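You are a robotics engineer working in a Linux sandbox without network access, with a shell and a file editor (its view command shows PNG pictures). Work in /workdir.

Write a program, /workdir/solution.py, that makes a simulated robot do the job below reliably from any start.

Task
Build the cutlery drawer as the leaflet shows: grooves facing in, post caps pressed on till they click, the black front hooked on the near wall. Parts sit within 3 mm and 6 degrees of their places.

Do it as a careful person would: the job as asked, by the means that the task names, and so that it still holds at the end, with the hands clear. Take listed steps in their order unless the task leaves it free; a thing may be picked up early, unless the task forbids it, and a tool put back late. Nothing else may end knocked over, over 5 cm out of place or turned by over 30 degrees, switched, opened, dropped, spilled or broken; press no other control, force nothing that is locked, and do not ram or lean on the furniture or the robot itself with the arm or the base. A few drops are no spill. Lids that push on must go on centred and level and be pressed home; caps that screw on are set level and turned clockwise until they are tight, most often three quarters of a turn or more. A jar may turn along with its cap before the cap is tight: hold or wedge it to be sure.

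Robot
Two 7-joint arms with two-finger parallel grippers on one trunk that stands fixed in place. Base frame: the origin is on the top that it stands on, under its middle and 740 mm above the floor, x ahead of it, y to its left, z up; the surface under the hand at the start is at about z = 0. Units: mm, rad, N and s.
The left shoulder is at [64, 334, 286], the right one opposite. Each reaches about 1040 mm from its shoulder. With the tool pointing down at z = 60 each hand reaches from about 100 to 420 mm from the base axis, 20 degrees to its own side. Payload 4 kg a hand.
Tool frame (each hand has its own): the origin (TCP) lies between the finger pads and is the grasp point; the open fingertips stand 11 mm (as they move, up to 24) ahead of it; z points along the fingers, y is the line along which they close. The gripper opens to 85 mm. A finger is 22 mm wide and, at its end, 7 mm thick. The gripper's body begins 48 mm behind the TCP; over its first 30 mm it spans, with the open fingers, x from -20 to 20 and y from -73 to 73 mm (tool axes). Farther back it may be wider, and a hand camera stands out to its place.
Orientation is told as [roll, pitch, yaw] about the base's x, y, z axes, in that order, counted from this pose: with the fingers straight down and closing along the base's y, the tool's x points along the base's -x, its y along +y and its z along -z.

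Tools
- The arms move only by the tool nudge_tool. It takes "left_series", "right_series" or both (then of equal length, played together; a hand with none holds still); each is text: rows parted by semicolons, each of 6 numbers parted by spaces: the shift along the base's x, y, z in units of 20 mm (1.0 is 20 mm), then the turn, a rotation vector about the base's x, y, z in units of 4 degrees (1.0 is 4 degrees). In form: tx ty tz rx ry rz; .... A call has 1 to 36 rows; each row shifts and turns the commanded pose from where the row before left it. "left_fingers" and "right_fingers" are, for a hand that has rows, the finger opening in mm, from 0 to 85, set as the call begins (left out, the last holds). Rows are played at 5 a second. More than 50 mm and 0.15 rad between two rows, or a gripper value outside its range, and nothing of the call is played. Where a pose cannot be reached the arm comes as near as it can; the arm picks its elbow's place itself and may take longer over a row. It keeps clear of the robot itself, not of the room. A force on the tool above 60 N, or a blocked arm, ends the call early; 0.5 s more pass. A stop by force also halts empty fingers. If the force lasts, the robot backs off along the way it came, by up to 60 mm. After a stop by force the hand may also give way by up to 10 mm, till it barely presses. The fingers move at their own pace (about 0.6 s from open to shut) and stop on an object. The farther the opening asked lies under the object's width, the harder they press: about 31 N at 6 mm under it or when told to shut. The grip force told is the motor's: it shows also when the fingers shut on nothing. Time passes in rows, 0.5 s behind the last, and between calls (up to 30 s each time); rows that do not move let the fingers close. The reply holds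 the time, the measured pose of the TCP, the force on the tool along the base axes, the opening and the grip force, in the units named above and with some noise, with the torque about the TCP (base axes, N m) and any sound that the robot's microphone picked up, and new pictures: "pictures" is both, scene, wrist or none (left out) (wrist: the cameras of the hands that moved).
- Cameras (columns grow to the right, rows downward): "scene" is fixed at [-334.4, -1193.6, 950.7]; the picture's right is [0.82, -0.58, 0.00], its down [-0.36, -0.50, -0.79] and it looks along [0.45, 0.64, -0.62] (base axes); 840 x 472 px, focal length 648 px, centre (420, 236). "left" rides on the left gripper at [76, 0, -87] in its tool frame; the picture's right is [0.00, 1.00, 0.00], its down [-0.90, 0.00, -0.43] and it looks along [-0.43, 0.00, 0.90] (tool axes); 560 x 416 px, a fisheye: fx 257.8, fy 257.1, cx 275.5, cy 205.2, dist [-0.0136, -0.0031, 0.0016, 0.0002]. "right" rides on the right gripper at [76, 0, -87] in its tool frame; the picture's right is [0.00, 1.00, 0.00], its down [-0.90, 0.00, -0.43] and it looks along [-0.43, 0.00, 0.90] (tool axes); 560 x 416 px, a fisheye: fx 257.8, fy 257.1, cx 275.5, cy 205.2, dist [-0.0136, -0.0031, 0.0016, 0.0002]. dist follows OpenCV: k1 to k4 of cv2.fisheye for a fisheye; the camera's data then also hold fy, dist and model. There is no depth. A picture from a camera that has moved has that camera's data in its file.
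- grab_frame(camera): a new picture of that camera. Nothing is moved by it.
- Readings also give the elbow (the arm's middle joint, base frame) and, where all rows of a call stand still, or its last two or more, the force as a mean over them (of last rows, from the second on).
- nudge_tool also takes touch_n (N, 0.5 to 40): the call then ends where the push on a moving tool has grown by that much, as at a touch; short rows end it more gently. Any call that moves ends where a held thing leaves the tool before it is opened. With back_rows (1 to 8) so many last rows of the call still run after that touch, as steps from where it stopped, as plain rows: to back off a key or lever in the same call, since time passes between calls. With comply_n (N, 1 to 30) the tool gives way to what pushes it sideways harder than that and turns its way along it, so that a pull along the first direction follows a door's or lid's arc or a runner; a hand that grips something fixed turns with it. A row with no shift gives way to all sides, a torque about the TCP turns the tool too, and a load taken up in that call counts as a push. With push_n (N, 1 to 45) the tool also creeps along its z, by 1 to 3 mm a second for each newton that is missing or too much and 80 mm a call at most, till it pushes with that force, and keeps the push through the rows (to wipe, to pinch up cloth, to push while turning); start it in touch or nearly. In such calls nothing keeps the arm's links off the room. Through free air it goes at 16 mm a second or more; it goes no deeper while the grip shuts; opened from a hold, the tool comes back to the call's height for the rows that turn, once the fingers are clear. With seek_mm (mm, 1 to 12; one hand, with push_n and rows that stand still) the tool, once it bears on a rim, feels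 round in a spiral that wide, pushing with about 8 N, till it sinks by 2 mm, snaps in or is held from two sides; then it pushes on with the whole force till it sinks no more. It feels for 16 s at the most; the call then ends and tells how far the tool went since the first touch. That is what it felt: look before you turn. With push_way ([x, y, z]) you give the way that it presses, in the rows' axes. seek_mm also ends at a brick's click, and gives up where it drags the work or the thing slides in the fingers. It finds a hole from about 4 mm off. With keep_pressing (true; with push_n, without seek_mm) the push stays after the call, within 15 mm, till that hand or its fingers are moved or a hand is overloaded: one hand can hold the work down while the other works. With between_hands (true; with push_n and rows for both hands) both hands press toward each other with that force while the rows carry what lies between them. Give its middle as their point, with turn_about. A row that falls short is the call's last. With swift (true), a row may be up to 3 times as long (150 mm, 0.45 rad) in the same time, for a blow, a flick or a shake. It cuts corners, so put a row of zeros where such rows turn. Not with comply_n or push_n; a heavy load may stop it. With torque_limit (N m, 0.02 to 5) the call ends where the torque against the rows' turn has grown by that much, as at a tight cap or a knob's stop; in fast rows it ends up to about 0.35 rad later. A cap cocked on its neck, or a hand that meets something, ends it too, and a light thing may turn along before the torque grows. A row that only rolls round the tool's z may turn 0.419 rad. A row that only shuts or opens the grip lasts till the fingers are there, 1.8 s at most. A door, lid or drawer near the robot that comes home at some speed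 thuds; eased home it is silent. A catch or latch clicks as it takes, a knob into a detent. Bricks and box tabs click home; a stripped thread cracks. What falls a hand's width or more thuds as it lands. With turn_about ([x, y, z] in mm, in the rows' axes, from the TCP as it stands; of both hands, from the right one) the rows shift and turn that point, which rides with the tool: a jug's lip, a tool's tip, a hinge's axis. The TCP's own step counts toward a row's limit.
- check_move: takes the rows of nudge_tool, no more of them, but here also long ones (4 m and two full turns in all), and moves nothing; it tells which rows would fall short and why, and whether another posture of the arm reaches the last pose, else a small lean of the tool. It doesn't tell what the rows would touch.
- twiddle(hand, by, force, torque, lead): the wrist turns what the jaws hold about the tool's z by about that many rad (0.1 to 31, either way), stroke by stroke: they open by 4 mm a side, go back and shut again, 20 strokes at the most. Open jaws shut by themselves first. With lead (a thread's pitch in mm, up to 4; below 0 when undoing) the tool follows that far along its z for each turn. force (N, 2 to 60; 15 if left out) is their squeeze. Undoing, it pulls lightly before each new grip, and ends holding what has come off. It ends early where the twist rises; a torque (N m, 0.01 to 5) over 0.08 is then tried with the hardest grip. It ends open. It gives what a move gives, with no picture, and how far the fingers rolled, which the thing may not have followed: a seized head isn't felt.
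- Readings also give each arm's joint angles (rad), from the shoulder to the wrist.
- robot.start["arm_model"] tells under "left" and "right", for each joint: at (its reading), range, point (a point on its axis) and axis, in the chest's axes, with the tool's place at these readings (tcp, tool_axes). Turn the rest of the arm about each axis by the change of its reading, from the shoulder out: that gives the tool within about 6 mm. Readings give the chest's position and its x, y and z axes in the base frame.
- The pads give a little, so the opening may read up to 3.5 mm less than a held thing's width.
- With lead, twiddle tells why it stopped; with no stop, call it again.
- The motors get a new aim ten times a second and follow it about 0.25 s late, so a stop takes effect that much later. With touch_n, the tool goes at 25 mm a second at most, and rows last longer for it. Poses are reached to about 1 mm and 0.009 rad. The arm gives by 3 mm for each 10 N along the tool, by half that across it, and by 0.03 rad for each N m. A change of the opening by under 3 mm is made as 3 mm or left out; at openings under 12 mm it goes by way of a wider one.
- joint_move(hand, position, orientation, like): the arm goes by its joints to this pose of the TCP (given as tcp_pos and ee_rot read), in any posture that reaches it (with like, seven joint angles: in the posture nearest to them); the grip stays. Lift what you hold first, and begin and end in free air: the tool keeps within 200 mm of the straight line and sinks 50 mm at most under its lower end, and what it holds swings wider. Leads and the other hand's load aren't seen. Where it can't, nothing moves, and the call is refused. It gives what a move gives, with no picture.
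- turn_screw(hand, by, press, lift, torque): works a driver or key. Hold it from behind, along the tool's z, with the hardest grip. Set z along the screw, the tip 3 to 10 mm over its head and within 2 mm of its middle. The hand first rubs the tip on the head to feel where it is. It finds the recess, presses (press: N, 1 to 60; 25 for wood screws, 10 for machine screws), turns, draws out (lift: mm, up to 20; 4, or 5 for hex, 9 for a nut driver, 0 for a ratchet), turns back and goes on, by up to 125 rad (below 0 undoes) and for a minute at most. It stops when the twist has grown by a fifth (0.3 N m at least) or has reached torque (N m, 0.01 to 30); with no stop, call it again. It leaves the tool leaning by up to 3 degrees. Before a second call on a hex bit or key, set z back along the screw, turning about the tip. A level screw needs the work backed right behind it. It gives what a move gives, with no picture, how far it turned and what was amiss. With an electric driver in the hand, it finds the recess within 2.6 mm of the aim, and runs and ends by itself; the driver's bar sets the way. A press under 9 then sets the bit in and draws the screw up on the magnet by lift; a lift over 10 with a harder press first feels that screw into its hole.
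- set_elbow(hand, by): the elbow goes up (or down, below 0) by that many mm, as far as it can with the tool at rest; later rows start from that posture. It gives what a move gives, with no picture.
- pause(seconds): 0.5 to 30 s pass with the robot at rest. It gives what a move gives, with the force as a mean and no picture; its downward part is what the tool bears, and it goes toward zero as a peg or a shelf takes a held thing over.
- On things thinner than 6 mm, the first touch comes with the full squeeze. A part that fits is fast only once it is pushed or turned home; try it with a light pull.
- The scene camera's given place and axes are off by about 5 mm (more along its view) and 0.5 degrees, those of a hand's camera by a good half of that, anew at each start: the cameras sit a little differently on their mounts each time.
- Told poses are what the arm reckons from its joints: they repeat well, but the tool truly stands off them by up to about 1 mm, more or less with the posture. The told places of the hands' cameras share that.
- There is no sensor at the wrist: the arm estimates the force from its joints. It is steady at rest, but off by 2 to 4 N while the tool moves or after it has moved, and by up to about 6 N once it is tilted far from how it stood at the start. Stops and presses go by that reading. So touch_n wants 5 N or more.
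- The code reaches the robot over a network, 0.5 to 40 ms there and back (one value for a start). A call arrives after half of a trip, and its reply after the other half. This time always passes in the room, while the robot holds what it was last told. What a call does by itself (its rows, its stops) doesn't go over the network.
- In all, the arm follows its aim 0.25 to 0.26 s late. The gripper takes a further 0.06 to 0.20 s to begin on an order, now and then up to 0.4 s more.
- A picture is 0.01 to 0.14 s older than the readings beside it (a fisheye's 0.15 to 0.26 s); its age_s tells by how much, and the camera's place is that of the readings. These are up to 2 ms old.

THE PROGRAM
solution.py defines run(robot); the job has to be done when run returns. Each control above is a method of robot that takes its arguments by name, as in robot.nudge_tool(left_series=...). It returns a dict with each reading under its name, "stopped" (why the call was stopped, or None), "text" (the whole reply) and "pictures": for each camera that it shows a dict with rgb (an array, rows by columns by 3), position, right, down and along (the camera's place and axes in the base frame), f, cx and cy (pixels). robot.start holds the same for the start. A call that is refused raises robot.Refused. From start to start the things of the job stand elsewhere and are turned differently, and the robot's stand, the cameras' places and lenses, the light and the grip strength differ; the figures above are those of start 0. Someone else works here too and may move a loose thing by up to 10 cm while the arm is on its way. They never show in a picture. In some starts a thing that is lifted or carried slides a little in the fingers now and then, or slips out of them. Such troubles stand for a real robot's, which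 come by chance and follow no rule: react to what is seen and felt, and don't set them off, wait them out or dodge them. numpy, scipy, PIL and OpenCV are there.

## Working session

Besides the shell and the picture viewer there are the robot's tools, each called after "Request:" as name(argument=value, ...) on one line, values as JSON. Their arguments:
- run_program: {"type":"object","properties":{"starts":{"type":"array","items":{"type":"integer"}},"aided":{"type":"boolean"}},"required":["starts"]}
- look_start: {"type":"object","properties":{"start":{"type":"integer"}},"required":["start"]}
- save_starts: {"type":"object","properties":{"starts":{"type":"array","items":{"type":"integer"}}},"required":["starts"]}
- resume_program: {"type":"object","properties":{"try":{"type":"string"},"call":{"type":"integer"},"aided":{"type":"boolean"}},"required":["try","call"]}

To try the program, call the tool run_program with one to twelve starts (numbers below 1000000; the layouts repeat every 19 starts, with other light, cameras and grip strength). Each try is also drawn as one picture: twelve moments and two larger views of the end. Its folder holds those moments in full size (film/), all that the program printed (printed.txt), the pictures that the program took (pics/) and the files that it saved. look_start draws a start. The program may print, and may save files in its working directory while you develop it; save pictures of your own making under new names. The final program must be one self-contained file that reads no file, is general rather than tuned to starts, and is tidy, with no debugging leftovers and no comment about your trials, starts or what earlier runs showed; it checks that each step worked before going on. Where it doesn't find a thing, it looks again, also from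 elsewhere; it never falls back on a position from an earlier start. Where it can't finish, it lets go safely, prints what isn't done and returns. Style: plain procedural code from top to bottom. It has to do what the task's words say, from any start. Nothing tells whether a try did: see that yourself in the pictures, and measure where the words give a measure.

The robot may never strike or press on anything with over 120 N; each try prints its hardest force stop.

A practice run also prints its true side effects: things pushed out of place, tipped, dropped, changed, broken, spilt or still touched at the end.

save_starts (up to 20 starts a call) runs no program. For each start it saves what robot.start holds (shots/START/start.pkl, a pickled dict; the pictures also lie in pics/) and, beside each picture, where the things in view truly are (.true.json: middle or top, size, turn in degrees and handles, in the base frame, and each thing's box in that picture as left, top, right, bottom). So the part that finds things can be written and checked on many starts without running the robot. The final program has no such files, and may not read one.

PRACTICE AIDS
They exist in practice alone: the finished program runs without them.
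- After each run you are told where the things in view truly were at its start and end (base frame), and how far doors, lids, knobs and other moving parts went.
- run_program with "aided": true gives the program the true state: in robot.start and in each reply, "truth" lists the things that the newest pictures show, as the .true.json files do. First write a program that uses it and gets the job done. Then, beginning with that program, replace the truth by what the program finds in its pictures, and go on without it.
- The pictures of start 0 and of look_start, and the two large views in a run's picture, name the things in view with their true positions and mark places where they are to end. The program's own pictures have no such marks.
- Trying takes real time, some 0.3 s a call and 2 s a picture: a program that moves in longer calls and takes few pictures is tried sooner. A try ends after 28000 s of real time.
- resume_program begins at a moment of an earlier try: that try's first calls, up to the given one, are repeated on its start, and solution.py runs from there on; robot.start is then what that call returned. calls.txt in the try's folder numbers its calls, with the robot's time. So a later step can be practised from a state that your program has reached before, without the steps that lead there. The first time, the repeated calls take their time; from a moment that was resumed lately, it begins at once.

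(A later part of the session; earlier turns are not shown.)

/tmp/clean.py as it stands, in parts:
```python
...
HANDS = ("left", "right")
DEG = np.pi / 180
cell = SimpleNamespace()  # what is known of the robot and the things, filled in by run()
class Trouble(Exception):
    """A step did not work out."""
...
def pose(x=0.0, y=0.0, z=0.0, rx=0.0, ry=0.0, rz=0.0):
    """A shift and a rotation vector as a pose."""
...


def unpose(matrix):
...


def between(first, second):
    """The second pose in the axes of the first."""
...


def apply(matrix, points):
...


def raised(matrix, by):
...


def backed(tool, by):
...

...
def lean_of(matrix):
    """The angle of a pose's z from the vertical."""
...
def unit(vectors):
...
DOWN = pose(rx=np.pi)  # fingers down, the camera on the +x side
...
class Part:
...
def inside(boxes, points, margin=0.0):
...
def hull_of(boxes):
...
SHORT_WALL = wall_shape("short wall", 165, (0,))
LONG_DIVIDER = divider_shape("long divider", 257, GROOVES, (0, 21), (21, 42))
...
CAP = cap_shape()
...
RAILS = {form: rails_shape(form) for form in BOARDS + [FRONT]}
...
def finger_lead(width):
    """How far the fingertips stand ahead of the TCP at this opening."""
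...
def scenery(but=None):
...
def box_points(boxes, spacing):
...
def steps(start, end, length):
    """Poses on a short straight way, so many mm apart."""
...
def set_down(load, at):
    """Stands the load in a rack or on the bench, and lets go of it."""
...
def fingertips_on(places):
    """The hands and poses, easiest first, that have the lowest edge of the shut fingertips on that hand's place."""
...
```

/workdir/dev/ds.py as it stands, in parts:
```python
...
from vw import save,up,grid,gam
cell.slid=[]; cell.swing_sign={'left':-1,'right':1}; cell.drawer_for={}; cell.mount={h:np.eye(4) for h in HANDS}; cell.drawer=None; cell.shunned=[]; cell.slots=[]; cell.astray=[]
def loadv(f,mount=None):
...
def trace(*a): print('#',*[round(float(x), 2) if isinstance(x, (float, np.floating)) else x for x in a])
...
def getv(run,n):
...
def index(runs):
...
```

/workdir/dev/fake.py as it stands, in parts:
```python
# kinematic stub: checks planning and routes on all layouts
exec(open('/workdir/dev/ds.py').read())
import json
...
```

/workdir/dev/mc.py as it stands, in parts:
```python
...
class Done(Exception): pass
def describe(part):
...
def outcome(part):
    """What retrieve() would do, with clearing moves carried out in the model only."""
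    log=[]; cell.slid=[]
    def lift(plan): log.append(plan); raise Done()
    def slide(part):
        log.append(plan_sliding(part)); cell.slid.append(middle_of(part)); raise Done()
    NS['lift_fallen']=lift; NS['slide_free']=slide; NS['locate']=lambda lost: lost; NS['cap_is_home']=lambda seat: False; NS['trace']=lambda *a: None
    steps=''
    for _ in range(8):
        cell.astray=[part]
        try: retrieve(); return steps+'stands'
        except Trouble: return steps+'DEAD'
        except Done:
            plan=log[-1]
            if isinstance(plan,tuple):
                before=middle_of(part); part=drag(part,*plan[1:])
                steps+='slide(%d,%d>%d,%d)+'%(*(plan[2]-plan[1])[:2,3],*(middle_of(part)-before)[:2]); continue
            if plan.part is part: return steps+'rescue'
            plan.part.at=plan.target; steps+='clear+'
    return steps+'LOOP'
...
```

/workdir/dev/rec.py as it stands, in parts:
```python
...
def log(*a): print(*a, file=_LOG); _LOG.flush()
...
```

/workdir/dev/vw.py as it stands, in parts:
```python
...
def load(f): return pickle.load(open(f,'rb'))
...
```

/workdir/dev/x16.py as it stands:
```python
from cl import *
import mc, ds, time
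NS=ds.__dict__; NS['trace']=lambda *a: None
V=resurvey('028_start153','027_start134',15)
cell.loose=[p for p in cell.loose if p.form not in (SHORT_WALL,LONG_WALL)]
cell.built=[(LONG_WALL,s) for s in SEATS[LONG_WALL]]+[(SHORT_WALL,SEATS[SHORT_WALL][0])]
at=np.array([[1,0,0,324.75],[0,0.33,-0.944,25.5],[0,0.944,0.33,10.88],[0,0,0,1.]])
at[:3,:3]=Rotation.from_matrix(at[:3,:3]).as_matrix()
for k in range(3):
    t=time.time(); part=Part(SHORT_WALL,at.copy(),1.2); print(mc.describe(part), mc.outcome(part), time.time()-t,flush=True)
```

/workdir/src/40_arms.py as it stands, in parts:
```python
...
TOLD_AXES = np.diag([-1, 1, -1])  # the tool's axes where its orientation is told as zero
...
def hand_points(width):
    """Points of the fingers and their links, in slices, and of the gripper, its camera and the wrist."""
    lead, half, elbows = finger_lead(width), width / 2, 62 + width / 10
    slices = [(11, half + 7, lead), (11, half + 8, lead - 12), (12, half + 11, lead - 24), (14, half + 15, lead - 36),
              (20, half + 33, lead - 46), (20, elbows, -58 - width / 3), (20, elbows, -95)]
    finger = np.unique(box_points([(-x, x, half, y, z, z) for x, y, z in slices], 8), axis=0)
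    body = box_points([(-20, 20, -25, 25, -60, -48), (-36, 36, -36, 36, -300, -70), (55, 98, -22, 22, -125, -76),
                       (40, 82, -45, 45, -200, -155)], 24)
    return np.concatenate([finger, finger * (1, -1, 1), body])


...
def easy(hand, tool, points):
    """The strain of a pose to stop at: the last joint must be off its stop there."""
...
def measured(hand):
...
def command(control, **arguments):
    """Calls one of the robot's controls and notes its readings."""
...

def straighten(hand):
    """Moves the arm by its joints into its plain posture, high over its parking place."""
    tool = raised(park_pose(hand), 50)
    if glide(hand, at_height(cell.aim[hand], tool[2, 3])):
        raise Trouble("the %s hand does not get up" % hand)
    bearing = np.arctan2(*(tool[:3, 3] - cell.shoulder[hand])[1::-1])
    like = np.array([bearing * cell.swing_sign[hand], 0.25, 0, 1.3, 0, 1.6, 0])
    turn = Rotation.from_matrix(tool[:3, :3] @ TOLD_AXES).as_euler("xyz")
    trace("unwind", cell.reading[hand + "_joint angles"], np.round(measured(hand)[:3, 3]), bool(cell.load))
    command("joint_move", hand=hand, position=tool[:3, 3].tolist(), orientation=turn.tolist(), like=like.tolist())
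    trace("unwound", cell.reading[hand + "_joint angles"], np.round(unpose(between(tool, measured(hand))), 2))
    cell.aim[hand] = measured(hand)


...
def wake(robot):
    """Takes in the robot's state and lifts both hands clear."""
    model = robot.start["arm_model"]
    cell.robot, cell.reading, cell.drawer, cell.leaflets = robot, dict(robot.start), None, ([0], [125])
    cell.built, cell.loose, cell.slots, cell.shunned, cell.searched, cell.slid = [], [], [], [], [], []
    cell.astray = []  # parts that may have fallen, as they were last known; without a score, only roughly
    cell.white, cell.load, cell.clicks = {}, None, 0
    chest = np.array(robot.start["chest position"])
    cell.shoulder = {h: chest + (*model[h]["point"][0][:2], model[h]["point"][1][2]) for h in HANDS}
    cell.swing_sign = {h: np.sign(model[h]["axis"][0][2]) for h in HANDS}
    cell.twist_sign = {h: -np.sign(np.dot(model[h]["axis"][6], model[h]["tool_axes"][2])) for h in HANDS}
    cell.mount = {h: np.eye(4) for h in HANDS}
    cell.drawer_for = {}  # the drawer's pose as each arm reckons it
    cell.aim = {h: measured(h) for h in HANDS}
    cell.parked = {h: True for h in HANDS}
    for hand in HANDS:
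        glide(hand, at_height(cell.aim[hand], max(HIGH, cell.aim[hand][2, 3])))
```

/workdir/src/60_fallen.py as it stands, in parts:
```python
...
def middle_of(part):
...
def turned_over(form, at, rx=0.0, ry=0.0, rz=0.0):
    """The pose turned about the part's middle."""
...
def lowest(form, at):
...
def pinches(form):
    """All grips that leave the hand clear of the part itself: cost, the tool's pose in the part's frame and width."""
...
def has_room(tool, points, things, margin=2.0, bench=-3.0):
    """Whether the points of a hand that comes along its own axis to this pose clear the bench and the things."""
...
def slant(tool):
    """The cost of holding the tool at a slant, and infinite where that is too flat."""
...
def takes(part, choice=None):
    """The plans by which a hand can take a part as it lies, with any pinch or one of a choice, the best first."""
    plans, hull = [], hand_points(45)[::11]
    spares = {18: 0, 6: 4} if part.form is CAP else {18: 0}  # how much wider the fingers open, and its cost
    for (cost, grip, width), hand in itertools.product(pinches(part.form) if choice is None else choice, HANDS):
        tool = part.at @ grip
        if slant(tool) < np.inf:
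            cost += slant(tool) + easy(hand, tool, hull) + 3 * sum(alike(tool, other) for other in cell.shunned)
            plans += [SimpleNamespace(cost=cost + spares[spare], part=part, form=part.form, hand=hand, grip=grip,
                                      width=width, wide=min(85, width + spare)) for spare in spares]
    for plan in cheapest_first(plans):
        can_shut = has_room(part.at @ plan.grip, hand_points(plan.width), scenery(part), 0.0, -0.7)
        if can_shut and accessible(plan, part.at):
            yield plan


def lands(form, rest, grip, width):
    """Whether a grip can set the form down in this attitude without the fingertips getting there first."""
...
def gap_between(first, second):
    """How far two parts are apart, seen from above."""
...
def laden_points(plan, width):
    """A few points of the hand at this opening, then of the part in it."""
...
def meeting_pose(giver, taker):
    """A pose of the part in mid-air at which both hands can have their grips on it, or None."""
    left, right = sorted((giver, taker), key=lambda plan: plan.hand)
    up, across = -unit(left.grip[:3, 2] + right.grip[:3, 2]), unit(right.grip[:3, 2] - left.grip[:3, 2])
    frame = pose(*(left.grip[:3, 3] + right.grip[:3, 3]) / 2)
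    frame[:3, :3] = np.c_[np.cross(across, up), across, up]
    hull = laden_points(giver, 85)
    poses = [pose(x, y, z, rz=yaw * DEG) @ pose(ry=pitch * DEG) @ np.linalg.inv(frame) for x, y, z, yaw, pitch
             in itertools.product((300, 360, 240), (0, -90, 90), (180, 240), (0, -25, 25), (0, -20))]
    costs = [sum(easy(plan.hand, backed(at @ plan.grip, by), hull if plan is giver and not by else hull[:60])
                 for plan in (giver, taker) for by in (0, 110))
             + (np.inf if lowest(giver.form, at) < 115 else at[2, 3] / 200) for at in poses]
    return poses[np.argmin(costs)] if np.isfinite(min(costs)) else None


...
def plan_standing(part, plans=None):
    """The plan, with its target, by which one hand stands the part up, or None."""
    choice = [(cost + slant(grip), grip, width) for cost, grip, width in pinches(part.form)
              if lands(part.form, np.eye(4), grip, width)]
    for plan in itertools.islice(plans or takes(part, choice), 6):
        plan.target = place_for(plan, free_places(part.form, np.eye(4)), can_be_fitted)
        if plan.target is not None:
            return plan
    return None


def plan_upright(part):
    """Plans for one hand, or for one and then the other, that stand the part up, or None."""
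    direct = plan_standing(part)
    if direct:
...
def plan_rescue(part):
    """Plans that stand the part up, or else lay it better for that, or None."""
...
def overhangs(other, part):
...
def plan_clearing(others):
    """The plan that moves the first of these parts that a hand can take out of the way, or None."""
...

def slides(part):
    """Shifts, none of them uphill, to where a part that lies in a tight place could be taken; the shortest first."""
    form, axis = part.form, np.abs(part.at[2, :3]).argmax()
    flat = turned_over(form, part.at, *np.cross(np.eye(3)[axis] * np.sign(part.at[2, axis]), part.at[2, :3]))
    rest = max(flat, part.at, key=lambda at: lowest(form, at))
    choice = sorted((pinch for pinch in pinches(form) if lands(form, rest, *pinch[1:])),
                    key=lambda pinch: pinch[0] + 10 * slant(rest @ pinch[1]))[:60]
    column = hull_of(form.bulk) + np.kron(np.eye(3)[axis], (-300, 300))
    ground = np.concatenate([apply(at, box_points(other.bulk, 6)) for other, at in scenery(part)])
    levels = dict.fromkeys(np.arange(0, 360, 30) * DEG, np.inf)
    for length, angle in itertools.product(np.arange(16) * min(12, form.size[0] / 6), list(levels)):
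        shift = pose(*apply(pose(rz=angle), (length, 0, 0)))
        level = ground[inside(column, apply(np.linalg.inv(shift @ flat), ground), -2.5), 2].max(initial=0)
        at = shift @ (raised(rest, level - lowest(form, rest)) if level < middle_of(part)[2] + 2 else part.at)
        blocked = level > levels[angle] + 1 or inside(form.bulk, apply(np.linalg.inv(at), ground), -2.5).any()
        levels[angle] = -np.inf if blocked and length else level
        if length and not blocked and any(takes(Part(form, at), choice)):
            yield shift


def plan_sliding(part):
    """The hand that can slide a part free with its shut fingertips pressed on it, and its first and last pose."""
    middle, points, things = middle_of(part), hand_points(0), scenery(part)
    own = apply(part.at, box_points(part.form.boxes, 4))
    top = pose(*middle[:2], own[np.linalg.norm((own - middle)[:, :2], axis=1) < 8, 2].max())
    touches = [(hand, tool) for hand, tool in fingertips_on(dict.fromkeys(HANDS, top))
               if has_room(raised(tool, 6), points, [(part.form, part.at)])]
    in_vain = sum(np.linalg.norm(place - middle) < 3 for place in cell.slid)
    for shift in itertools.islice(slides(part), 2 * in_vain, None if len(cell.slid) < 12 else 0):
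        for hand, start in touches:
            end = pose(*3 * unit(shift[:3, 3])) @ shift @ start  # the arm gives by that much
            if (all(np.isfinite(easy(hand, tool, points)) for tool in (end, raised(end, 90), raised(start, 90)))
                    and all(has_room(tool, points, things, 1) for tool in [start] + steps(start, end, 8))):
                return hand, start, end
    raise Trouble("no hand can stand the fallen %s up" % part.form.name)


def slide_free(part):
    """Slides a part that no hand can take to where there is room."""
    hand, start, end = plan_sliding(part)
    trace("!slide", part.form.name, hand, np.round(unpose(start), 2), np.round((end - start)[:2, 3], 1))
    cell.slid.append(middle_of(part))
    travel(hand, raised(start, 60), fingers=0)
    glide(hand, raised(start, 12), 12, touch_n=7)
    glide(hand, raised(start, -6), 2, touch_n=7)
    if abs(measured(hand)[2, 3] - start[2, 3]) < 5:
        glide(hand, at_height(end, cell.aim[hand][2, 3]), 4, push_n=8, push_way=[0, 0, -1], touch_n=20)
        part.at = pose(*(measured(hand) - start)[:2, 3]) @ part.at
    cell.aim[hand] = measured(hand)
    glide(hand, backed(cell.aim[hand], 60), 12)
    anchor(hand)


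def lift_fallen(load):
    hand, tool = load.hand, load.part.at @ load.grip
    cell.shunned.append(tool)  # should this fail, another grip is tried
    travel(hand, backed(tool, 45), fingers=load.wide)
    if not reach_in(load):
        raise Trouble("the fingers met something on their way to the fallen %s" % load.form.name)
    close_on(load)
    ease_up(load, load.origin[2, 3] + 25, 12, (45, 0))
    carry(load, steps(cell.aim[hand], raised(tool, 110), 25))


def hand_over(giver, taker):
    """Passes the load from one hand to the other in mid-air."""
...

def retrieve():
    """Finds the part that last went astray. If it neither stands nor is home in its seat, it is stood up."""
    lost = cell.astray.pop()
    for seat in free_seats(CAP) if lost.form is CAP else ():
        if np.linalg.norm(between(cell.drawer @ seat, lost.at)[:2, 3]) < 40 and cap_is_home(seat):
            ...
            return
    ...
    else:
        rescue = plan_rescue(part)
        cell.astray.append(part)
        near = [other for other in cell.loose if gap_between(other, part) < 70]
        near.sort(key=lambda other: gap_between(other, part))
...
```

```bash
cd /workdir; cp -r src src_031; python - <<'EOF'
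p='src/40_arms.py'; s=open(p).read()
old='''    lead, half, elbows = finger_lead(width), width / 2, 62 + width / 10
    slices = [(11, half + 7, lead), (11, half + 8, lead - 12), (12, half + 11, lead - 24), (14, half + 15, lead - 36),
              (20, half + 33, lead - 46), (20, elbows, -58 - width / 3), (20, elbows, -95)]
'''
new='''    lead, half, elbows = finger_lead(width), width / 2, 62 + width / 10
    slices = [(11, half + 7, lead), (11, half + 8, lead - 12), (12, half + 11, lead - 24), (14, half + 15, lead - 36),
              *np.linspace((20, half + 33, lead - 46), (20, elbows, -58 - width / 3), 4), (20, elbows, -95)]
'''
assert old in s; s=s.replace(old,new); open(p,'w').write(s)
EOF
cd dev; OMP_NUM_THREADS=1 python x19.py | tail -11; grep -n "hand_points" ../src/*.py; python - <<'EOF'
import pickle
s=pickle.load(open('/workdir/shots/0/start.pkl','rb')); m=s['arm_model']['left']
for k,v in m.items(): print(k,v)
print(s['left_tcp_pos'],s['left_ee_rot'],s['chest position'],s['chest axes'])
EOF
```

```text
[324. -40.  51.] [  0.3  -1.6 -13.1] [ 0.    0.78 -0.63] [1. 0. 0.] ['rails 21 [11 21 24]', 'cross divider 18 [-13  65 -67]', 'cross divider 4 [-20  53 -37]', 'short wall 7 [-4 14 24]']
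[324. -40.  50.] [ -0.7   1.2 -14.9] [ 0.    0.78 -0.63] [-1.  0. -0.] ['rails 22 [-11 -21  24]', 'cross divider 17 [ -7 -65 -67]', 'cross divider 2 [ 20 -53 -37]', 'short wall 8 [  4 -14  24]']
[352. -40.  51.] [  1.4  -1.5 -12.8] [ 0.    0.78 -0.63] [1. 0. 0.] ['rails 15 [11 21 24]', 'rails 16 [ 4 21 24]', 'cross divider 18 [-13  65 -67]', 'cross divider 4 [-13  53 -37]', 'short wall 7 [-4 14 24]']
[352. -40.  51.] [ -0.1   2.7 -11.6] [ 0.    0.78 -0.63] [-1.  0. -0.] ['rails 15 [ -4 -21  24]', 'rails 17 [-11 -21  24]', 'cross divider 20 [  0 -65 -67]', 'cross divider 4 [-20 -59 -52]', 'short wall 6 [ 11 -14  24]']
[337. -47.  56.] [-0.1 -1.9 -8. ] [-0.26  0.75 -0.61] [ 1.   0.2 -0.2] ['rails 18 [11 21 24]', 'rails 19 [11 21 24]', 'cross divider 16 [-20  65 -67]', 'cross divider 1 [ -7  53 -37]', 'short wall 7 [11 14 24]']
[337. -47.  56.] [-0.3  2.  -8.2] [-0.26  0.75 -0.61] [-1.  -0.2  0.2] ['rails 18 [-11 -21  24]', 'rails 19 [-11 -21  24]', 'cross divider 16 [ 20 -65 -67]', 'cross divider 1 [  7 -53 -37]', 'short wall 7 [-11 -14  24]']
[308. -45.  55.] [ -0.1  -0.5 -14.4] [-0.26  0.75 -0.61] [ 1.   0.2 -0.2] ['cross divider 15 [-13  65 -67]', 'bin 21 [ 98  22 -76]', 'cross divider 1 [ 13  53 -37]', 'short wall 9 [11 14 24]']
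[308. -45.  54.] [ -0.3   1.6 -12. ] [-0.26  0.75 -0.61] [-1.  -0.2  0.2] ['cross divider 15 [ 20 -65 -67]', 'cross divider 1 [ 13 -53 -37]', 'short wall 7 [-11 -14  24]']
[369. -40.  51.] [  0.3  -2.3 -12.1] [ 0.    0.78 -0.63] [1. 0. 0.] ['rails 15 [-4 21 24]', 'rails 16 [-4 21 24]', 'cross divider 19 [-20  65 -67]', 'cross divider 4 [  7  59 -52]', 'short wall 6 [11 14 24]']
[369. -40.  50.] [  0.1   3.  -12.3] [ 0.    0.78 -0.63] [-1.  0. -0.] ['rails 15 [  4 -21  24]', 'rails 17 [  4 -21  24]', 'cross divider 20 [-13 -65 -67]', 'cross divider 4 [ -7 -59 -52]', 'short wall 6 [  4 -14  24]']
[364. -44.  54.] [  0.9  -1.7 -10. ] [-0.26  0.75 -0.61] [ 1.   0.2 -0.2] ['rails 15 [11 21 24]', 'rails 16 [11 21 24]', 'cross divider 16 [-20  65 -67]', 'bin 14 [ 36  36 -70]', 'cross divider 1 [-20  53 -37]', 'short wall 7 [ 4 14 24]']
../src/40_arms.py:31:def hand_points(width):
../src/40_arms.py:98:    points = hand_points(max(opening(hand), fingers or 0))[::3]
../src/50_steps.py:11:    points, outward = hand_points(85), unit(point[:2] - cell.shoulder[hand][:2])
../src/50_steps.py:177:    points = hand_points(plan.wide)
../src/50_steps.py:188:    hull = hand_points(form.size[1] + way.spare)[::11]
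../src/50_steps.py:574:        touches.append(SimpleNamespace(cost=easy(hand, tool, hand_points(0)) + 6 * abs(tilt), hand=hand, tool=tool))
../src/60_fallen.py:248:        points = hand_points(min(85, width + 18))
../src/60_fallen.py:276:    tool, points, things = at @ plan.grip, hand_points(plan.wide), scenery(plan.part)
../src/60_fallen.py:286:    plans, hull = [], hand_points(45)[::11]
../src/60_fallen.py:295:        can_shut = has_room(part.at @ plan.grip, hand_points(plan.width), scenery(part), 0.0, -0.7)
../src/60_fallen.py:333:    return np.concatenate([hand_points(width)[::11], own])
../src/60_fallen.py:363:    first = cKDTree(np.concatenate([apply(giver.grip, hand_points(width)) for width in (giver.width, giver.wide)]))
../src/60_fallen.py:366:            if all(apart(first, apply(backed(grip, by), hand_points(width + 30)), 14) for by in (0, 30)):
../src/60_fallen.py:464:    middle, points, things = middle_of(part), hand_points(0), scenery(part)
at [0.82624, 0.6449, 0.06859, 0.80303, -0.04136, 1.69419, 2.36562]
range [[-3.05433, 3.05433], [-2.19911, 2.19911], [-3.05433, 3.05433], [0.03491, 2.53073], [-3.05433, 3.05433], [-2.04204, 2.04204], [-3.05433, 3.05433]]
point [[60.0, 330.0, -128.3], [64.0, 333.6, 0.0], [154.3, 245.0, 168.2], [235.6, 147.4, 336.0], [378.7, -2.1, 361.5], [453.6, -75.9, 374.6], [453.5, -76.1, 207.2]]
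axis [[0.0, 0.0, -1.0], [0.7354, 0.6777, 0.0], [0.4074, -0.442, 0.7992], [0.6965, 0.7163, 0.0412], [0.7079, -0.6954, 0.1236], [0.7008, 0.7134, 0.0001], [0.0004, -0.0003, -1.0]]
slides [False, False, False, False, False, False, False]
tcp [453.6, -76.1, 65.1]
tool_axes [[-1.0, 0.0005, -0.0004], [0.0005, 1.0, -0.0003], [0.0004, -0.0003, -1.0]]
[453.6, -76.0, 351.0] [0.0, 0.0, 0.0] [0.0, -0.1, 285.8] [[1.0, -0.0002, 0.0], [0.0002, 1.0, 0.0], [0.0, 0.0, 1.0]]
```

```bash
cd /workdir; python - <<'EOF'
def edit(p,pairs):
    s=open(p).read()
    for old,new in pairs:
        assert s.count(old)==1,(p,old); s=s.replace(old,new)
    open(p,'w').write(s)
edit('src/60_fallen.py',[
('''    spares = {18: 0, 6: 4} if part.form is CAP else {18: 0}  # how much wider the fingers open, and its cost
''','''    spares = {18: 0, 7: 4}  # how much wider than the part the fingers open, and the cost of that
'''),
('''    hull = laden_points(giver, 85)
''','''    laden, empty = laden_points(giver, 85), hand_points(85)[::11]
'''),
('''    costs = [sum(easy(plan.hand, backed(at @ plan.grip, by), hull if plan is giver and not by else hull[:60])
''','''    costs = [sum(easy(plan.hand, backed(at @ plan.grip, by), laden if plan is giver and not by else empty)
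'''),
])
edit('src/40_arms.py',[
('''def straighten(hand):
    """Moves the arm by its joints into its plain posture, high over its parking place."""
''','''def tool_at(hand, joints):
    """The pose that the tool has at these joint angles."""
    model, moved, tool = cell.model[hand], pose(*cell.reading["chest position"]), np.eye(4)
    for point, axis, turn in zip(np.array(model["point"]), np.array(model["axis"]), joints - model["at"]):
        moved = moved @ pose(*point, *turn * axis) @ pose(*-point)
    tool[:3] = np.c_[np.transpose(model["tool_axes"]), model["tcp"]]
    return moved @ tool


def move_joints(hand, tool, like):
    turn = Rotation.from_matrix(tool[:3, :3] @ TOLD_AXES).as_euler("xyz")
    command("joint_move", hand=hand, position=tool[:3, 3].tolist(), orientation=turn.tolist(), like=like.tolist())
    trace("unwound", cell.reading[hand + "_joint angles"], np.round(unpose(between(tool, measured(hand))), 2))
    cell.aim[hand] = measured(hand)


def straighten(hand):
    """Moves the arm by its joints into its plain posture, high over its parking place."""
'''),
('''    like = np.array([bearing * cell.swing_sign[hand], 0.25, 0, 1.3, 0, 1.6, 0])
    turn = Rotation.from_matrix(tool[:3, :3] @ TOLD_AXES).as_euler("xyz")
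    trace("unwind", cell.reading[hand + "_joint angles"], np.round(measured(hand)[:3, 3]), bool(cell.load))
    command("joint_move", hand=hand, position=tool[:3, 3].tolist(), orientation=turn.tolist(), like=like.tolist())
    trace("unwound", cell.reading[hand + "_joint angles"], np.round(unpose(between(tool, measured(hand))), 2))
    cell.aim[hand] = measured(hand)
''','''    plain = np.array([bearing * cell.swing_sign[hand], 0.25, 0, 1.3, 0, 1.6, 0])
    joints = np.array(cell.reading[hand + "_joint angles"])
    trace("unwind", joints, np.round(measured(hand)[:3, 3]), bool(cell.load))
    if joints[5] < 0:  # the wrist has flipped: it is swung out straight, and rolled back there
        for stop in (np.r_[joints[:5], -0.3, joints[6]], np.r_[plain[:5], 0.3, plain[6]]):
            move_joints(hand, tool_at(hand, stop), stop)
    move_joints(hand, tool, plain)
'''),
('''    model = robot.start["arm_model"]
''','''    cell.model = model = robot.start["arm_model"]
'''),
])
EOF
cat > dev/x21.py <<'EOF'
from ds import *
s=pickle.load(open('/workdir/shots/0/start.pkl','rb')); cell.model=s['arm_model']; cell.reading=s
for h in HANDS: print(np.round(between(measured(h),tool_at(h,np.array(s[h+'_joint angles']))),3)[:3].ravel())
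q=np.array([-0.103, 0.482, 1.501, 1.401, 2.662, -1.689, -2.81]); plain=np.array([-1.01,0.25,0,1.3,0,1.6,0])
print(np.round(tool_at('left',q),2))
W=[q,np.r_[q[:5],-0.3,q[6]],np.r_[plain[:5],0.3,plain[6]],plain]
for a,b in zip(W,W[1:]):
    P=np.array([tool_at('left',a+(b-a)*t)[:3,3] for t in np.linspace(0,1,9)])
    d=unit(P[-1]-P[0]); off=(P-P[0])-np.outer((P-P[0])@d,d)
    print(np.round(P[::2]).tolist(),'off',np.linalg.norm(off,axis=1).max().round(),'sink',(min(P[0,2],P[-1,2])-P[:,2].min()).round())
EOF
cd dev; python x21.py
```

```text
[ 1.    -0.     0.     0.432  0.     1.    -0.001 -0.199 -0.     0.001  1.    -0.417]
[ 1.    -0.     0.001 -0.109  0.     1.    -0.    -0.183 -0.001  0.     1.    -0.015]
[[  0.36   0.93  -0.   273.94]
 [  0.93  -0.36   0.   673.96]
 [ -0.    -0.    -1.   380.32]
 [  0.     0.     0.     1.  ]]
[[274.0, 674.0, 380.0], [278.0, 779.0, 399.0], [282.0, 872.0, 452.0], [285.0, 941.0, 534.0], [286.0, 978.0, 634.0]] off 72.0 sink 0.0
[[286.0, 978.0, 634.0], [358.0, 1004.0, 633.0], [369.0, 1014.0, 643.0], [379.0, 1000.0, 626.0], [442.0, 935.0, 615.0]] off 59.0 sink 0.0
[[442.0, 935.0, 615.0], [419.0, 899.0, 524.0], [382.0, 840.0, 452.0], [335.0, 765.0, 406.0], [282.0, 681.0, 391.0]] off 63.0 sink 0.0
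```

```bash
cd /workdir; python - <<'EOF'
def edit(p,pairs):
    s=open(p).read()
    for old,new in pairs:
        assert s.count(old)==1,(p,old); s=s.replace(old,new)
    open(p,'w').write(s)
edit('src/60_fallen.py',[
('''def plan_sliding(part):
    """The hand that can slide a part free with its shut fingertips pressed on it, and its first and last pose."""
''','''def in_vain(part):
    """How often a hand has gone for the part and left it where it is."""
    return sum(np.linalg.norm(place - middle_of(part)) < 3 for place in cell.tried)


def plan_sliding(part):
    """The hand that can slide a part free with its shut fingertips on it, and its first and last pose, or None."""
'''),
('''    in_vain = sum(np.linalg.norm(place - middle) < 3 for place in cell.slid)
    for shift in itertools.islice(slides(part), 2 * in_vain, None if len(cell.slid) < 12 else 0):
''','''    for shift in itertools.islice(slides(part), 2 * in_vain(part), None):
'''),
('''    raise Trouble("no hand can stand the fallen %s up" % part.form.name)


def slide_free(part):
    """Slides a part that no hand can take to where there is room."""
    hand, start, end = plan_sliding(part)
''','''    return None


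def slide(part, hand, start, end):
    """Presses the fingertips on a part and draws it along."""
'''),
('''    cell.slid.append(middle_of(part))
''','''    cell.tried.append(middle_of(part))
'''),
('''    cell.shunned.append(tool)  # should this fail, another grip is tried
''','''    cell.shunned.append(tool)  # should this fail, another grip is tried
    cell.tried.append(middle_of(load.part))
'''),
('''def retrieve():
''','''def work_free(part):
    """Makes one move towards standing a fallen part up: takes it, clears away what is near it, or slides it."""
    rescue = plan_rescue(part)
    cell.astray.append(part)
    near = [other for other in cell.loose if gap_between(other, part) < 70]
    near.sort(key=lambda other: gap_between(other, part))
    plans = (plan_clearing(other for other in near if overhangs(other, part))
             or (in_vain(part) % 3 < 2 and rescue) or plan_clearing(near))
    sliding = not plans and len(cell.tried) < 25 and plan_sliding(part)
    if sliding:
        slide(part, *sliding)
        return
    plans = plans or rescue
    if not plans:
        raise Trouble("no hand can stand the fallen %s up" % part.form.name)
    for plan in plans: trace("rescue", plan.form.name, plan.hand, plan.width, np.round(unpose(plan.grip), 2), np.round(unpose(plan.target), 2), plan.wide)
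    lift_fallen(plans[0])
    if plans[1:]:
        hand_over(*plans)
    set_down(plans[-1], plans[-1].target)
    cell.astray.append(Part(plans[-1].form, plans[-1].target, 1.0))


def retrieve():
'''),
])
s=open('src/60_fallen.py').read()
i=s.index("    else:\n        rescue = plan_rescue(part)\n")
s=s[:i]+"    else:\n        work_free(part)\n"
open('src/60_fallen.py','w').write(s)
edit('src/40_arms.py',[("cell.searched, cell.slid =","cell.searched, cell.tried =")])
edit('dev/ds.py',[("cell.slid=[];","cell.tried=[];")])
edit('dev/mc.py',[("log=[]; cell.slid=[]","log=[]; cell.tried=[]"),
("""    def slide(part):
        log.append(plan_sliding(part)); cell.slid.append(middle_of(part)); raise Done()""","""    def slide(part,*plan):
        log.append(plan); cell.tried.append(middle_of(part)); raise Done()"""),("NS['slide_free']=slide","NS['slide']=slide"),
("if plan.part is part: return steps+'rescue'","if plan.part is part: return steps+'rescue'+'(narrow)'*(plan.wide<plan.width+8)")])
EOF
cat > dev/x22.py <<'EOF'
from ds import *
import mc, ds, time
NS=ds.__dict__; NS['trace']=lambda *a: None
if sys.argv[1]=='131':
    v=getv('031_start131',44); form=LONG_DIVIDER; at=pickle.load(open('p131.pkl','rb'))
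else:
    v=getv('031_start123',int(sys.argv[2])); form=SHORT_WALL; at=pose(323.3,-9,25)@pose(rx=51*DEG)@pose(z=-30)
cell.reading={}; cell.load=None
t=time.time(); part=Part(form,at.copy(),1.2); print(mc.describe(part), mc.outcome(part), time.time()-t,flush=True)
EOF
cd dev; OMP_NUM_THREADS=1 python x22.py 131 & OMP_NUM_THREADS=1 python x22.py 123 45; OMP_NUM_THREADS=1 python x22.py 123 37; wait; OMP_NUM_THREADS=1 python x16.py
```

```text
long divider [116 295   3] up [  0 -90   0] DEAD 5.07509183883667
Traceback (most recent call last):
  File "/workdir/dev/mc.py", line 97, in outcome
    try: retrieve(); return steps+'stands'
         ~~~~~~~~^^
  File "/workdir/src/60_fallen.py", line 563, in retrieve
    work_free(part)
    ~~~~~~~~~^^^^^^
  File "/workdir/src/60_fallen.py", line 541, in work_free
    lift_fallen(plans[0])
    ~~~~~~~~~~~^^^^^^^^^^
  File "/workdir/dev/mc.py", line 90, in lift
    def lift(plan): log.append(plan); raise Done()
                                      ^^^^^^^^^^^^
mc.Done

During handling of the above exception, another exception occurred:

Traceback (most recent call last):
  File "/workdir/dev/x22.py", line 9, in <module>
    t=time.time(); part=Part(form,at.copy(),1.2); print(mc.describe(part), mc.outcome(part), time.time()-t,flush=True)
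                                                                           ~~~~~~~~~~^^^^^^
  File "/workdir/dev/mc.py", line 104, in outcome
    if plan.part is part: return steps+'rescue'+'(narrow)'*(plan.wide<plan.width+8)
                                                ~~~~~~~~~~^^~~~~~~~~~~~~~~~~~~~~~~~
TypeError: can't multiply sequence by non-int of type 'numpy.bool'
Traceback (most recent call last):
  File "/workdir/dev/mc.py", line 97, in outcome
    try: retrieve(); return steps+'stands'
         ~~~~~~~~^^
  File "/workdir/src/60_fallen.py", line 563, in retrieve
    work_free(part)
    ~~~~~~~~~^^^^^^
  File "/workdir/src/60_fallen.py", line 541, in work_free
    lift_fallen(plans[0])
    ~~~~~~~~~~~^^^^^^^^^^
  File "/workdir/dev/mc.py", line 90, in lift
    def lift(plan): log.append(plan); raise Done()
                                      ^^^^^^^^^^^^
mc.Done

During handling of the above exception, another exception occurred:

Traceback (most recent call last):
  File "/workdir/dev/x22.py", line 9, in <module>
    t=time.time(); part=Part(form,at.copy(),1.2); print(mc.describe(part), mc.outcome(part), time.time()-t,flush=True)
                                                                           ~~~~~~~~~~^^^^^^
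  File "/workdir/dev/mc.py", line 104, in outcome
    if plan.part is part: return steps+'rescue'+'(narrow)'*(plan.wide<plan.width+8)
                                                ~~~~~~~~~~^^~~~~~~~~~~~~~~~~~~~~~~~
TypeError: can't multiply sequence by non-int of type 'numpy.bool'
Traceback (most recent call last):
  File "/workdir/dev/mc.py", line 97, in outcome
    try: retrieve(); return steps+'stands'
         ~~~~~~~~^^
  File "/workdir/src/60_fallen.py", line 563, in retrieve
    work_free(part)
    ~~~~~~~~~^^^^^^
  File "/workdir/src/60_fallen.py", line 541, in work_free
    lift_fallen(plans[0])
    ~~~~~~~~~~~^^^^^^^^^^
  File "/workdir/dev/mc.py", line 90, in lift
    def lift(plan): log.append(plan); raise Done()
                                      ^^^^^^^^^^^^
mc.Done

During handling of the above exception, another exception occurred:

Traceback (most recent call last):
  File "/workdir/dev/x16.py", line 10, in <module>
    t=time.time(); part=Part(SHORT_WALL,at.copy(),1.2); print(mc.describe(part), mc.outcome(part), time.time()-t,flush=True)
                                                                                 ~~~~~~~~~~^^^^^^
  File "/workdir/dev/mc.py", line 104, in outcome
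    if plan.part is part: return steps+'rescue'+'(narrow)'*(plan.wide<plan.width+8)
                                                ~~~~~~~~~~^^~~~~~~~~~~~~~~~~~~~~~~~
TypeError: can't multiply sequence by non-int of type 'numpy.bool'
```

```bash
cd /workdir/dev; sed -i "s/'(narrow)'\*(plan.wide<plan.width+8)/'(narrow)'*bool(plan.wide<plan.width+8)/" mc.py; cat > x23.py <<'EOF'
from ds import *
import ds
NS=ds.__dict__; NS['trace']=lambda *a: None
v=getv('031_start131',44); form=LONG_DIVIDER; at=pickle.load(open('p131.pkl','rb')); cell.reading={}; cell.load=None
print([(np.round(between(cell.drawer,s.at)[:3,3]).tolist(),RAILS[s.form].size.tolist()) for s in cell.slots][:9])
for dx in (0,-6,-9,-12):
  part=Part(form,pose(dx)@at,1.2)
  for cost,grip,width in pinches(form):
    tool=part.at@grip
    if width==42 and lean_of(tool@DOWN)<5*DEG and apply(tool,(0,0,finger_lead(42)))[2]>-1:
      P=hand_points(49); loc=apply(between(cell.drawer,tool),P); room=np.interp(loc[:,1],*cell.leaflets)+np.minimum(0.45*loc[:,2],60)
      k=(loc[:,0]-room).argmax()
      print(dx,round(cost,1),np.round(between(cell.drawer,tool)[:3,3]),'room',has_room(tool,P,scenery(),1),'easy',[round(easy('left',t,P),1) for t in (tool,backed(tool,45),raised(tool,125))],'leaf',round((loc[:,0]-room)[k],1),np.round(P[k]))
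EOF
OMP_NUM_THREADS=1 python x23.py | awk 'NR<12 || NR>30' & (OMP_NUM_THREADS=1 python x22.py 123 45; OMP_NUM_THREADS=1 python x22.py 123 37; OMP_NUM_THREADS=1 python x16.py) > o1.txt; wait; cat o1.txt
```

```text
[([-50.0, 325.0, 4.0], [100.0, 76.0, 10.0]), ([-80.0, -289.0, 4.0], [120.0, 50.0, 10.0]), ([5.0, 325.0, 4.0], [100.0, 76.0, 10.0]), ([60.0, 325.0, 4.0], [100.0, 50.0, 10.0]), ([-80.0, -377.0, 4.0], [120.0, 50.0, 10.0]), ([-80.0, -333.0, 4.0], [120.0, 50.0, 10.0]), ([-125.0, 325.0, 4.0], [100.0, 76.0, 10.0]), ([-80.0, -201.0, 4.0], [120.0, 50.0, 10.0]), ([-80.0, -244.0, 4.0], [120.0, 50.0, 10.0])]
0 2.1 [116. 295.  23.] room False easy [inf, np.float64(0.0), np.float64(0.0)] leaf 10.4 [-13. -58. -25.]
0 2.1 [116. 295.  23.] room False easy [inf, np.float64(0.0), np.float64(0.0)] leaf 10.4 [ 13.  58. -25.]
0 3.7 [115. 323.  23.] room True easy [inf, np.float64(0.0), np.float64(0.0)] leaf 10.4 [ 13. -58. -25.]
0 3.7 [115. 323.  23.] room True easy [inf, np.float64(0.0), np.float64(0.0)] leaf 10.4 [-13.  58. -25.]
0 3.7 [116. 267.  23.] room False easy [inf, np.float64(0.0), np.float64(0.0)] leaf 7.4 [ 20. -58. -25.]
0 3.7 [116. 267.  23.] room False easy [inf, np.float64(0.0), np.float64(0.0)] leaf 7.4 [-20.  58. -25.]
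0 4.6 [115. 340.  23.] room True easy [inf, np.float64(0.0), np.float64(0.0)] leaf 10.2 [ 20. -58. -25.]
0 4.6 [115. 340.  23.] room True easy [inf, np.float64(0.0), np.float64(0.0)] leaf 10.2 [-20.  58. -25.]
0 4.6 [117. 250.  23.] room True easy [inf, np.float64(0.0), np.float64(0.0)] leaf 7.7 [ 20. -58. -25.]
0 4.6 [117. 250.  23.] room True easy [inf, np.float64(0.0), np.float64(0.0)] leaf 7.7 [-20.  58. -25.]
-9 4.6 [108. 250.  23.] room True easy [np.float64(0.0), np.float64(0.0), np.float64(0.0)] leaf -1.3 [-20.  58. -25.]
-12 2.1 [104. 295.  23.] room False easy [np.float64(0.0), np.float64(0.0), np.float64(0.0)] leaf -1.6 [-13. -58. -25.]
-12 2.1 [104. 295.  23.] room False easy [np.float64(0.0), np.float64(0.0), np.float64(0.0)] leaf -1.6 [ 13.  58. -25.]
-12 3.7 [103. 323.  23.] room True easy [np.float64(0.0), np.float64(0.0), np.float64(0.0)] leaf -1.6 [ 13. -58. -25.]
-12 3.7 [103. 323.  23.] room True easy [np.float64(0.0), np.float64(0.0), np.float64(0.0)] leaf -1.6 [-13.  58. -25.]
-12 3.7 [104. 267.  23.] room False easy [np.float64(0.0), np.float64(0.0), np.float64(0.0)] leaf -4.6 [ 20. -58. -25.]
-12 3.7 [104. 267.  23.] room False easy [np.float64(0.0), np.float64(0.0), np.float64(0.0)] leaf -4.6 [-20.  58. -25.]
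-12 4.6 [103. 340.  23.] room True easy [np.float64(0.0), np.float64(0.0), np.float64(0.0)] leaf -1.8 [ 20. -58. -25.]
-12 4.6 [103. 340.  23.] room True easy [np.float64(0.0), np.float64(0.0), np.float64(0.0)] leaf -1.8 [-20.  58. -25.]
-12 4.6 [105. 250.  23.] room True easy [np.float64(0.0), np.float64(0.0), np.float64(0.0)] leaf -4.3 [ 20. -58. -25.]
-12 4.6 [105. 250.  23.] room True easy [np.float64(0.0), np.float64(0.0), np.float64(0.0)] leaf -4.3 [-20.  58. -25.]
short wall [ -68 -179   25] up [ 0 51 39] clear+clear+clear+slide(14,0>11,-76)+rescue 49.47299599647522
short wall [ -68 -179   25] up [ 0 51 39] clear+clear+clear+clear+slide(14,0>10,-59)+rescue 62.327582120895386
short wall [ -66 -172   20] up [ 0 71 19] slide(14,0>9,-3)+rescue 4.413100719451904
short wall [ -66 -172   20] up [ 0 71 19] slide(14,0>9,-7)+rescue 3.517829418182373
short wall [ -66 -172   20] up [ 0 71 19] slide(14,0>9,-7)+rescue 3.569847583770752
```

```bash
cd /workdir; python - <<'EOF'
p='src/60_fallen.py'; s=open(p).read()
old="np.arange(16) * min(12, form.size[0] / 6), list(levels)):"
new="(0, 9, 12, 18, *range(24, 181, 12)), list(levels)):"
assert old in s; s=s.replace(old,new); open(p,'w').write(s)
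EOF
cd dev; (OMP_NUM_THREADS=1 python x22.py 131; OMP_NUM_THREADS=1 python x22.py 131;  OMP_NUM_THREADS=1 python x16.py) > o2.txt & (OMP_NUM_THREADS=1 python mc.py 18 22 24 143 253) > o1.txt; wait; cat o1.txt o2.txt
```

```text
18 5 lift clear+slide(11,0>5,-3)+slide(11,0>4,0)+slide(11,0>4,0)+slide(11,0>4,0)+slide(11,0>4,0)+slide(-31,-54>-15,-19)+rescue cross divider [ -80 -407   14] up [  0  58 -32] moved [] 23s
22 5 carry rescue(narrow) cross divider [ -29 -185   17] up [  0 -90   0] moved [] 3s
24 4 lift slide(0,11>6,7)+slide(0,183>6,102)+rescue long divider [ 90 324  14] up [  0  56 -34] moved [] 12s
143 6 carry clear+DEAD cross divider [-26 -94  63] up [-12 -78   0] moved [] 25s
253 3 lift clear+slide(11,0>6,1)+slide(11,0>6,0)+rescue short wall [ -74 -174   18] up [  0 -82   8] moved [] 6s
long divider [116 295   3] up [  0 -90   0] DEAD 6.6069111824035645
long divider [116 295   3] up [  0 -90   0] DEAD 6.441822528839111
short wall [ -66 -172   20] up [ 0 71 19] slide(11,0>6,-9)+rescue 5.083115577697754
short wall [ -66 -172   20] up [ 0 71 19] slide(11,0>6,-4)+rescue 3.9761996269226074
short wall [ -66 -172   20] up [ 0 71 19] slide(11,0>7,-8)+rescue 4.024701833724976
```

```bash
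cd /workdir/dev; cat > x24.py <<'EOF'
from ds import *
import ds
NS=ds.__dict__; NS['trace']=lambda *a: None
v=getv('031_start131',44); form=LONG_DIVIDER; at=pickle.load(open('p131.pkl','rb')); cell.reading={}; cell.load=None
part=Part(form,at,1.2); cell.astray=[part]
S=list(slides(part)); print([np.round(s[:2,3]).tolist() for s in S])
choice=[p for p in pinches(form) if lands(form,at,*p[1:])]; print(len(choice))
for dx in (-9,-12):
    p=Part(form,pose(dx)@at); print(dx,'astray in scenery:',len(list(takes(p))),len(list(takes(p,choice))))
    cell.astray=[]; print(dx,len(list(takes(p))),len(list(takes(p,choice)))); cell.astray=[part]
EOF
OMP_NUM_THREADS=1 python x24.py
```

```text
[]
94
-9 astray in scenery: 0 0
-9 2 2
-12 astray in scenery: 0 0
-12 6 6
```

```bash
cd /workdir; python - <<'EOF'
p='src/60_fallen.py'; s=open(p).read()
for old,new in (
('''def slides(part):
''','''def could_be_taken(part, at, choice):
    """Whether a hand could take the part if it lay in this pose instead."""
    lying, part.at = part.at, at
    found = any(takes(part, choice))
    part.at = lying
    return found


def slides(part):
'''),
("any(takes(Part(form, at), choice)):","could_be_taken(part, at, choice):"),
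("slant(rest @ pinch[1]))[:60]","slant(rest @ pinch[1]))[:100]")):
    assert s.count(old)==1,old; s=s.replace(old,new)
open(p,'w').write(s)
EOF
cd dev; (OMP_NUM_THREADS=1 python x22.py 131; OMP_NUM_THREADS=1 python x22.py 131;  OMP_NUM_THREADS=1 python x16.py;  OMP_NUM_THREADS=1 python x22.py 123 45) > o2.txt & (OMP_NUM_THREADS=1 python mc.py 18 24 143 253 101) > o1.txt; wait; cat o1.txt o2.txt
```

```text
18 5 lift clear+slide(11,0>5,-3)+slide(11,0>4,0)+slide(11,0>4,0)+slide(11,0>4,0)+slide(11,0>4,0)+slide(-5,-10>-2,-3)+slide(-10,-5>-4,-2)+LOOP cross divider [ -80 -407   14] up [  0  58 -32] moved [] 19s
24 4 lift slide(11,0>6,0)+slide(11,0>1,0)+slide(10,-5>1,0)+slide(10,-5>0,0)+slide(10,-5>0,0)+slide(10,-5>0,0)+slide(12,7>0,0)+slide(12,7>0,0)+LOOP long divider [ 90 324  14] up [  0  56 -34] moved [] 12s
143 6 carry clear+slide(10,5>4,2)+rescue(narrow) cross divider [-26 -94  63] up [-12 -78   0] moved [] 17s
253 3 lift clear+slide(11,0>5,0)+slide(11,0>6,0)+rescue short wall [ -74 -174   18] up [  0 -82   8] moved [] 7s
101 14 carry slide(-75,-43>0,0)+slide(-85,-49>0,0)+slide(-110,0>0,0)+slide(-122,0>0,0)+slide(-134,0>0,0)+slide(-146,0>0,0)+slide(-73,-127>0,-3)+slide(-106,-61>0,0)+LOOP front [-193   42   31] up [  0  52 -38] moved [] 61s
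long divider [116 295   3] up [  0 -90   0] slide(-10,5>-6,3)+slide(-5,10>-2,4)+rescue(narrow) 5.918822526931763
long divider [116 295   3] up [  0 -90   0] slide(-10,5>-5,3)+slide(-5,10>-2,5)+rescue(narrow) 5.87578272819519
short wall [ -66 -172   20] up [ 0 71 19] slide(11,0>6,-8)+rescue 4.726149082183838
short wall [ -66 -172   20] up [ 0 71 19] slide(11,0>7,-10)+rescue 3.8601675033569336
short wall [ -66 -172   20] up [ 0 71 19] slide(11,0>7,-3)+rescue 3.8919899463653564
short wall [ -68 -179   25] up [ 0 51 39] clear+clear+clear+slide(11,0>8,-62)+rescue 55.251938581466675
```

```bash
cd /workdir; python - <<'EOF'
p='src/60_fallen.py'; s=open(p).read()
i=s.index('def slides(part):'); j=s.index('def slide(part, hand, start, end):')
s=s[:i]+'''def slides(part, rest):
    """The shifts, none of them uphill, by which a part can slide, each with the pose that it would have then."""
    form, axis = part.form, np.abs(part.at[2, :3]).argmax()
    column = hull_of(form.bulk) + np.kron(np.eye(3)[axis], (-300, 300))
    ground = np.concatenate([apply(at, box_points(other.bulk, 6)) for other, at in scenery(part)])
    downhill = part.at[:3, axis] * np.sign(part.at[2, axis]) * (1, 1, 0)
    for angle in np.arange(0, 360, 30) * DEG:
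        last = np.inf
        for length in (0, 9, 12, 18, *range(24, 181, 12)):
            shift = pose(*apply(pose(rz=angle), (length, 0, 0)))
            under = ground[inside(column, apply(np.linalg.inv(shift @ laid_flat(part)), ground), -2.5)]
            level, middle = under[:, 2].max(initial=0), apply(shift, middle_of(part))
            overhung = level > 1 and ((under[under[:, 2] > level - 1] - middle) @ downhill).max() < 0
            leans = overhung or level > middle[2] + 2
            at = shift @ (part.at if leans else raised(rest, level - lowest(form, rest)))
            if length and (level > last + 1 or inside(form.bulk, apply(np.linalg.inv(at), ground), -2.5).any()):
                break
            if length:
                yield shift, at
            last = level


def tries_near(part, distance):
    """How often a hand has gone for a part that lay within this distance of where it lies now."""
    return sum(np.linalg.norm(place - middle_of(part)) < distance for place in cell.tried)


def plan_sliding(part):
    """The hand that can slide a part free with its shut fingertips on it, and its first and last pose, or None."""
    form, middle, points, things = part.form, middle_of(part), hand_points(0), scenery(part)
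    own = apply(part.at, box_points(form.boxes, 4))
    top = pose(*middle[:2], own[np.linalg.norm((own - middle)[:, :2], axis=1) < 8, 2].max())
    touches = [(hand, tool) for hand, tool in fingertips_on(dict.fromkeys(HANDS, top))
               if has_room(raised(tool, 6), points, [(form, part.at)])]
    rest = max(laid_flat(part), part.at, key=lambda at: lowest(form, at))
    choice = sorted((pinch for pinch in pinches(form) if lands(form, rest, *pinch[1:])),
                    key=lambda pinch: pinch[0] + 10 * slant(rest @ pinch[1]))[:100]
    tries, chance = tries_near(part, 40), np.random.default_rng(len(cell.tried))
    wanted = 9 * 2 ** (tries % 5)  # a short way at first, then longer ones and in other directions
    for shift, at in sorted(slides(part, rest), key=lambda way: chance.random() * min(tries, 1)
                            + abs(np.log(np.linalg.norm(way[0][:3, 3]) / wanted))):
        for hand, start in touches if could_be_taken(part, at, choice) else ():
            end = pose(*4 * unit(shift[:3, 3])) @ shift @ start  # the arm gives by that much
            if (all(np.isfinite(easy(hand, tool, points)) for tool in (end, raised(end, 90), raised(start, 90)))
                    and all(has_room(tool, points, things, 1) for tool in [start] + steps(start, end, 8))):
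                return hand, start, end
    return None


'''+s[j:]
for old,new in (
('''def could_be_taken(part, at, choice):''','''def laid_flat(part):
    """The part's pose, turned so that its most level face is level."""
    up = part.at[2, :3]
    return turned_over(part.form, part.at, *np.cross(np.sign(up) * (np.abs(up) == np.abs(up).max()), up))


def could_be_taken(part, at, choice):'''),
("in_vain(part) % 3 < 2","tries_near(part, 3) % 3 < 2")):
    assert s.count(old)==1,old; s=s.replace(old,new)
open(p,'w').write(s)
EOF
cd dev; (OMP_NUM_THREADS=1 python x22.py 131; OMP_NUM_THREADS=1 python x22.py 131;  OMP_NUM_THREADS=1 python x16.py;  OMP_NUM_THREADS=1 python x22.py 123 45) > o2.txt & (OMP_NUM_THREADS=1 python mc.py 18 24 143 253 101) > o1.txt; wait; cat o1.txt o2.txt
```

```text
18 5 lift clear+slide(6,11>3,2)+slide(0,-21>0,-9)+slide(19,-34>7,-8)+rescue cross divider [ -80 -407   14] up [  0  58 -32] moved [] 28s
24 4 lift slide(-11,6>0,3)+slide(21,0>6,0)+slide(19,-34>3,-6)+slide(0,184>0,60)+slide(12,0>1,0)+slide(19,10>1,1)+slide(0,39>-1,9)+slide(25,45>13,26)+LOOP long divider [ 90 324  14] up [  0  56 -34] moved [] 22s
143 6 carry clear+slide(11,6>4,2)+rescue(narrow) cross divider [-26 -94  63] up [-12 -78   0] moved [] 16s
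253 3 lift clear+slide(12,0>7,1)+rescue short wall [ -74 -174   18] up [  0 -82   8] moved [] 6s
101 14 carry slide(-76,-44>0,0)+slide(-111,0>0,0)+slide(-107,-62>0,0)+slide(-65,-37>0,0)+slide(-171,0>0,0)+slide(-65,-37>0,0)+slide(-65,-37>0,0)+slide(-65,-37>0,0)+LOOP front [-193   42   31] up [  0  52 -38] moved [] 53s
long divider [116 295   3] up [  0 -90   0] slide(-11,6>-6,3)+DEAD 9.776747703552246
long divider [116 295   3] up [  0 -90   0] slide(-11,6>-6,3)+DEAD 10.058520317077637
short wall [ -66 -172   20] up [ 0 71 19] slide(-11,-6>-5,-12)+rescue 6.947661399841309
short wall [ -66 -172   20] up [ 0 71 19] slide(-11,-6>-5,-12)+rescue 5.802312850952148
short wall [ -66 -172   20] up [ 0 71 19] slide(-11,-6>-5,-12)+rescue 5.872825622558594
short wall [ -68 -179   25] up [ 0 51 39] clear+clear+clear+slide(12,0>11,-77)+rescue 54.86396813392639
```

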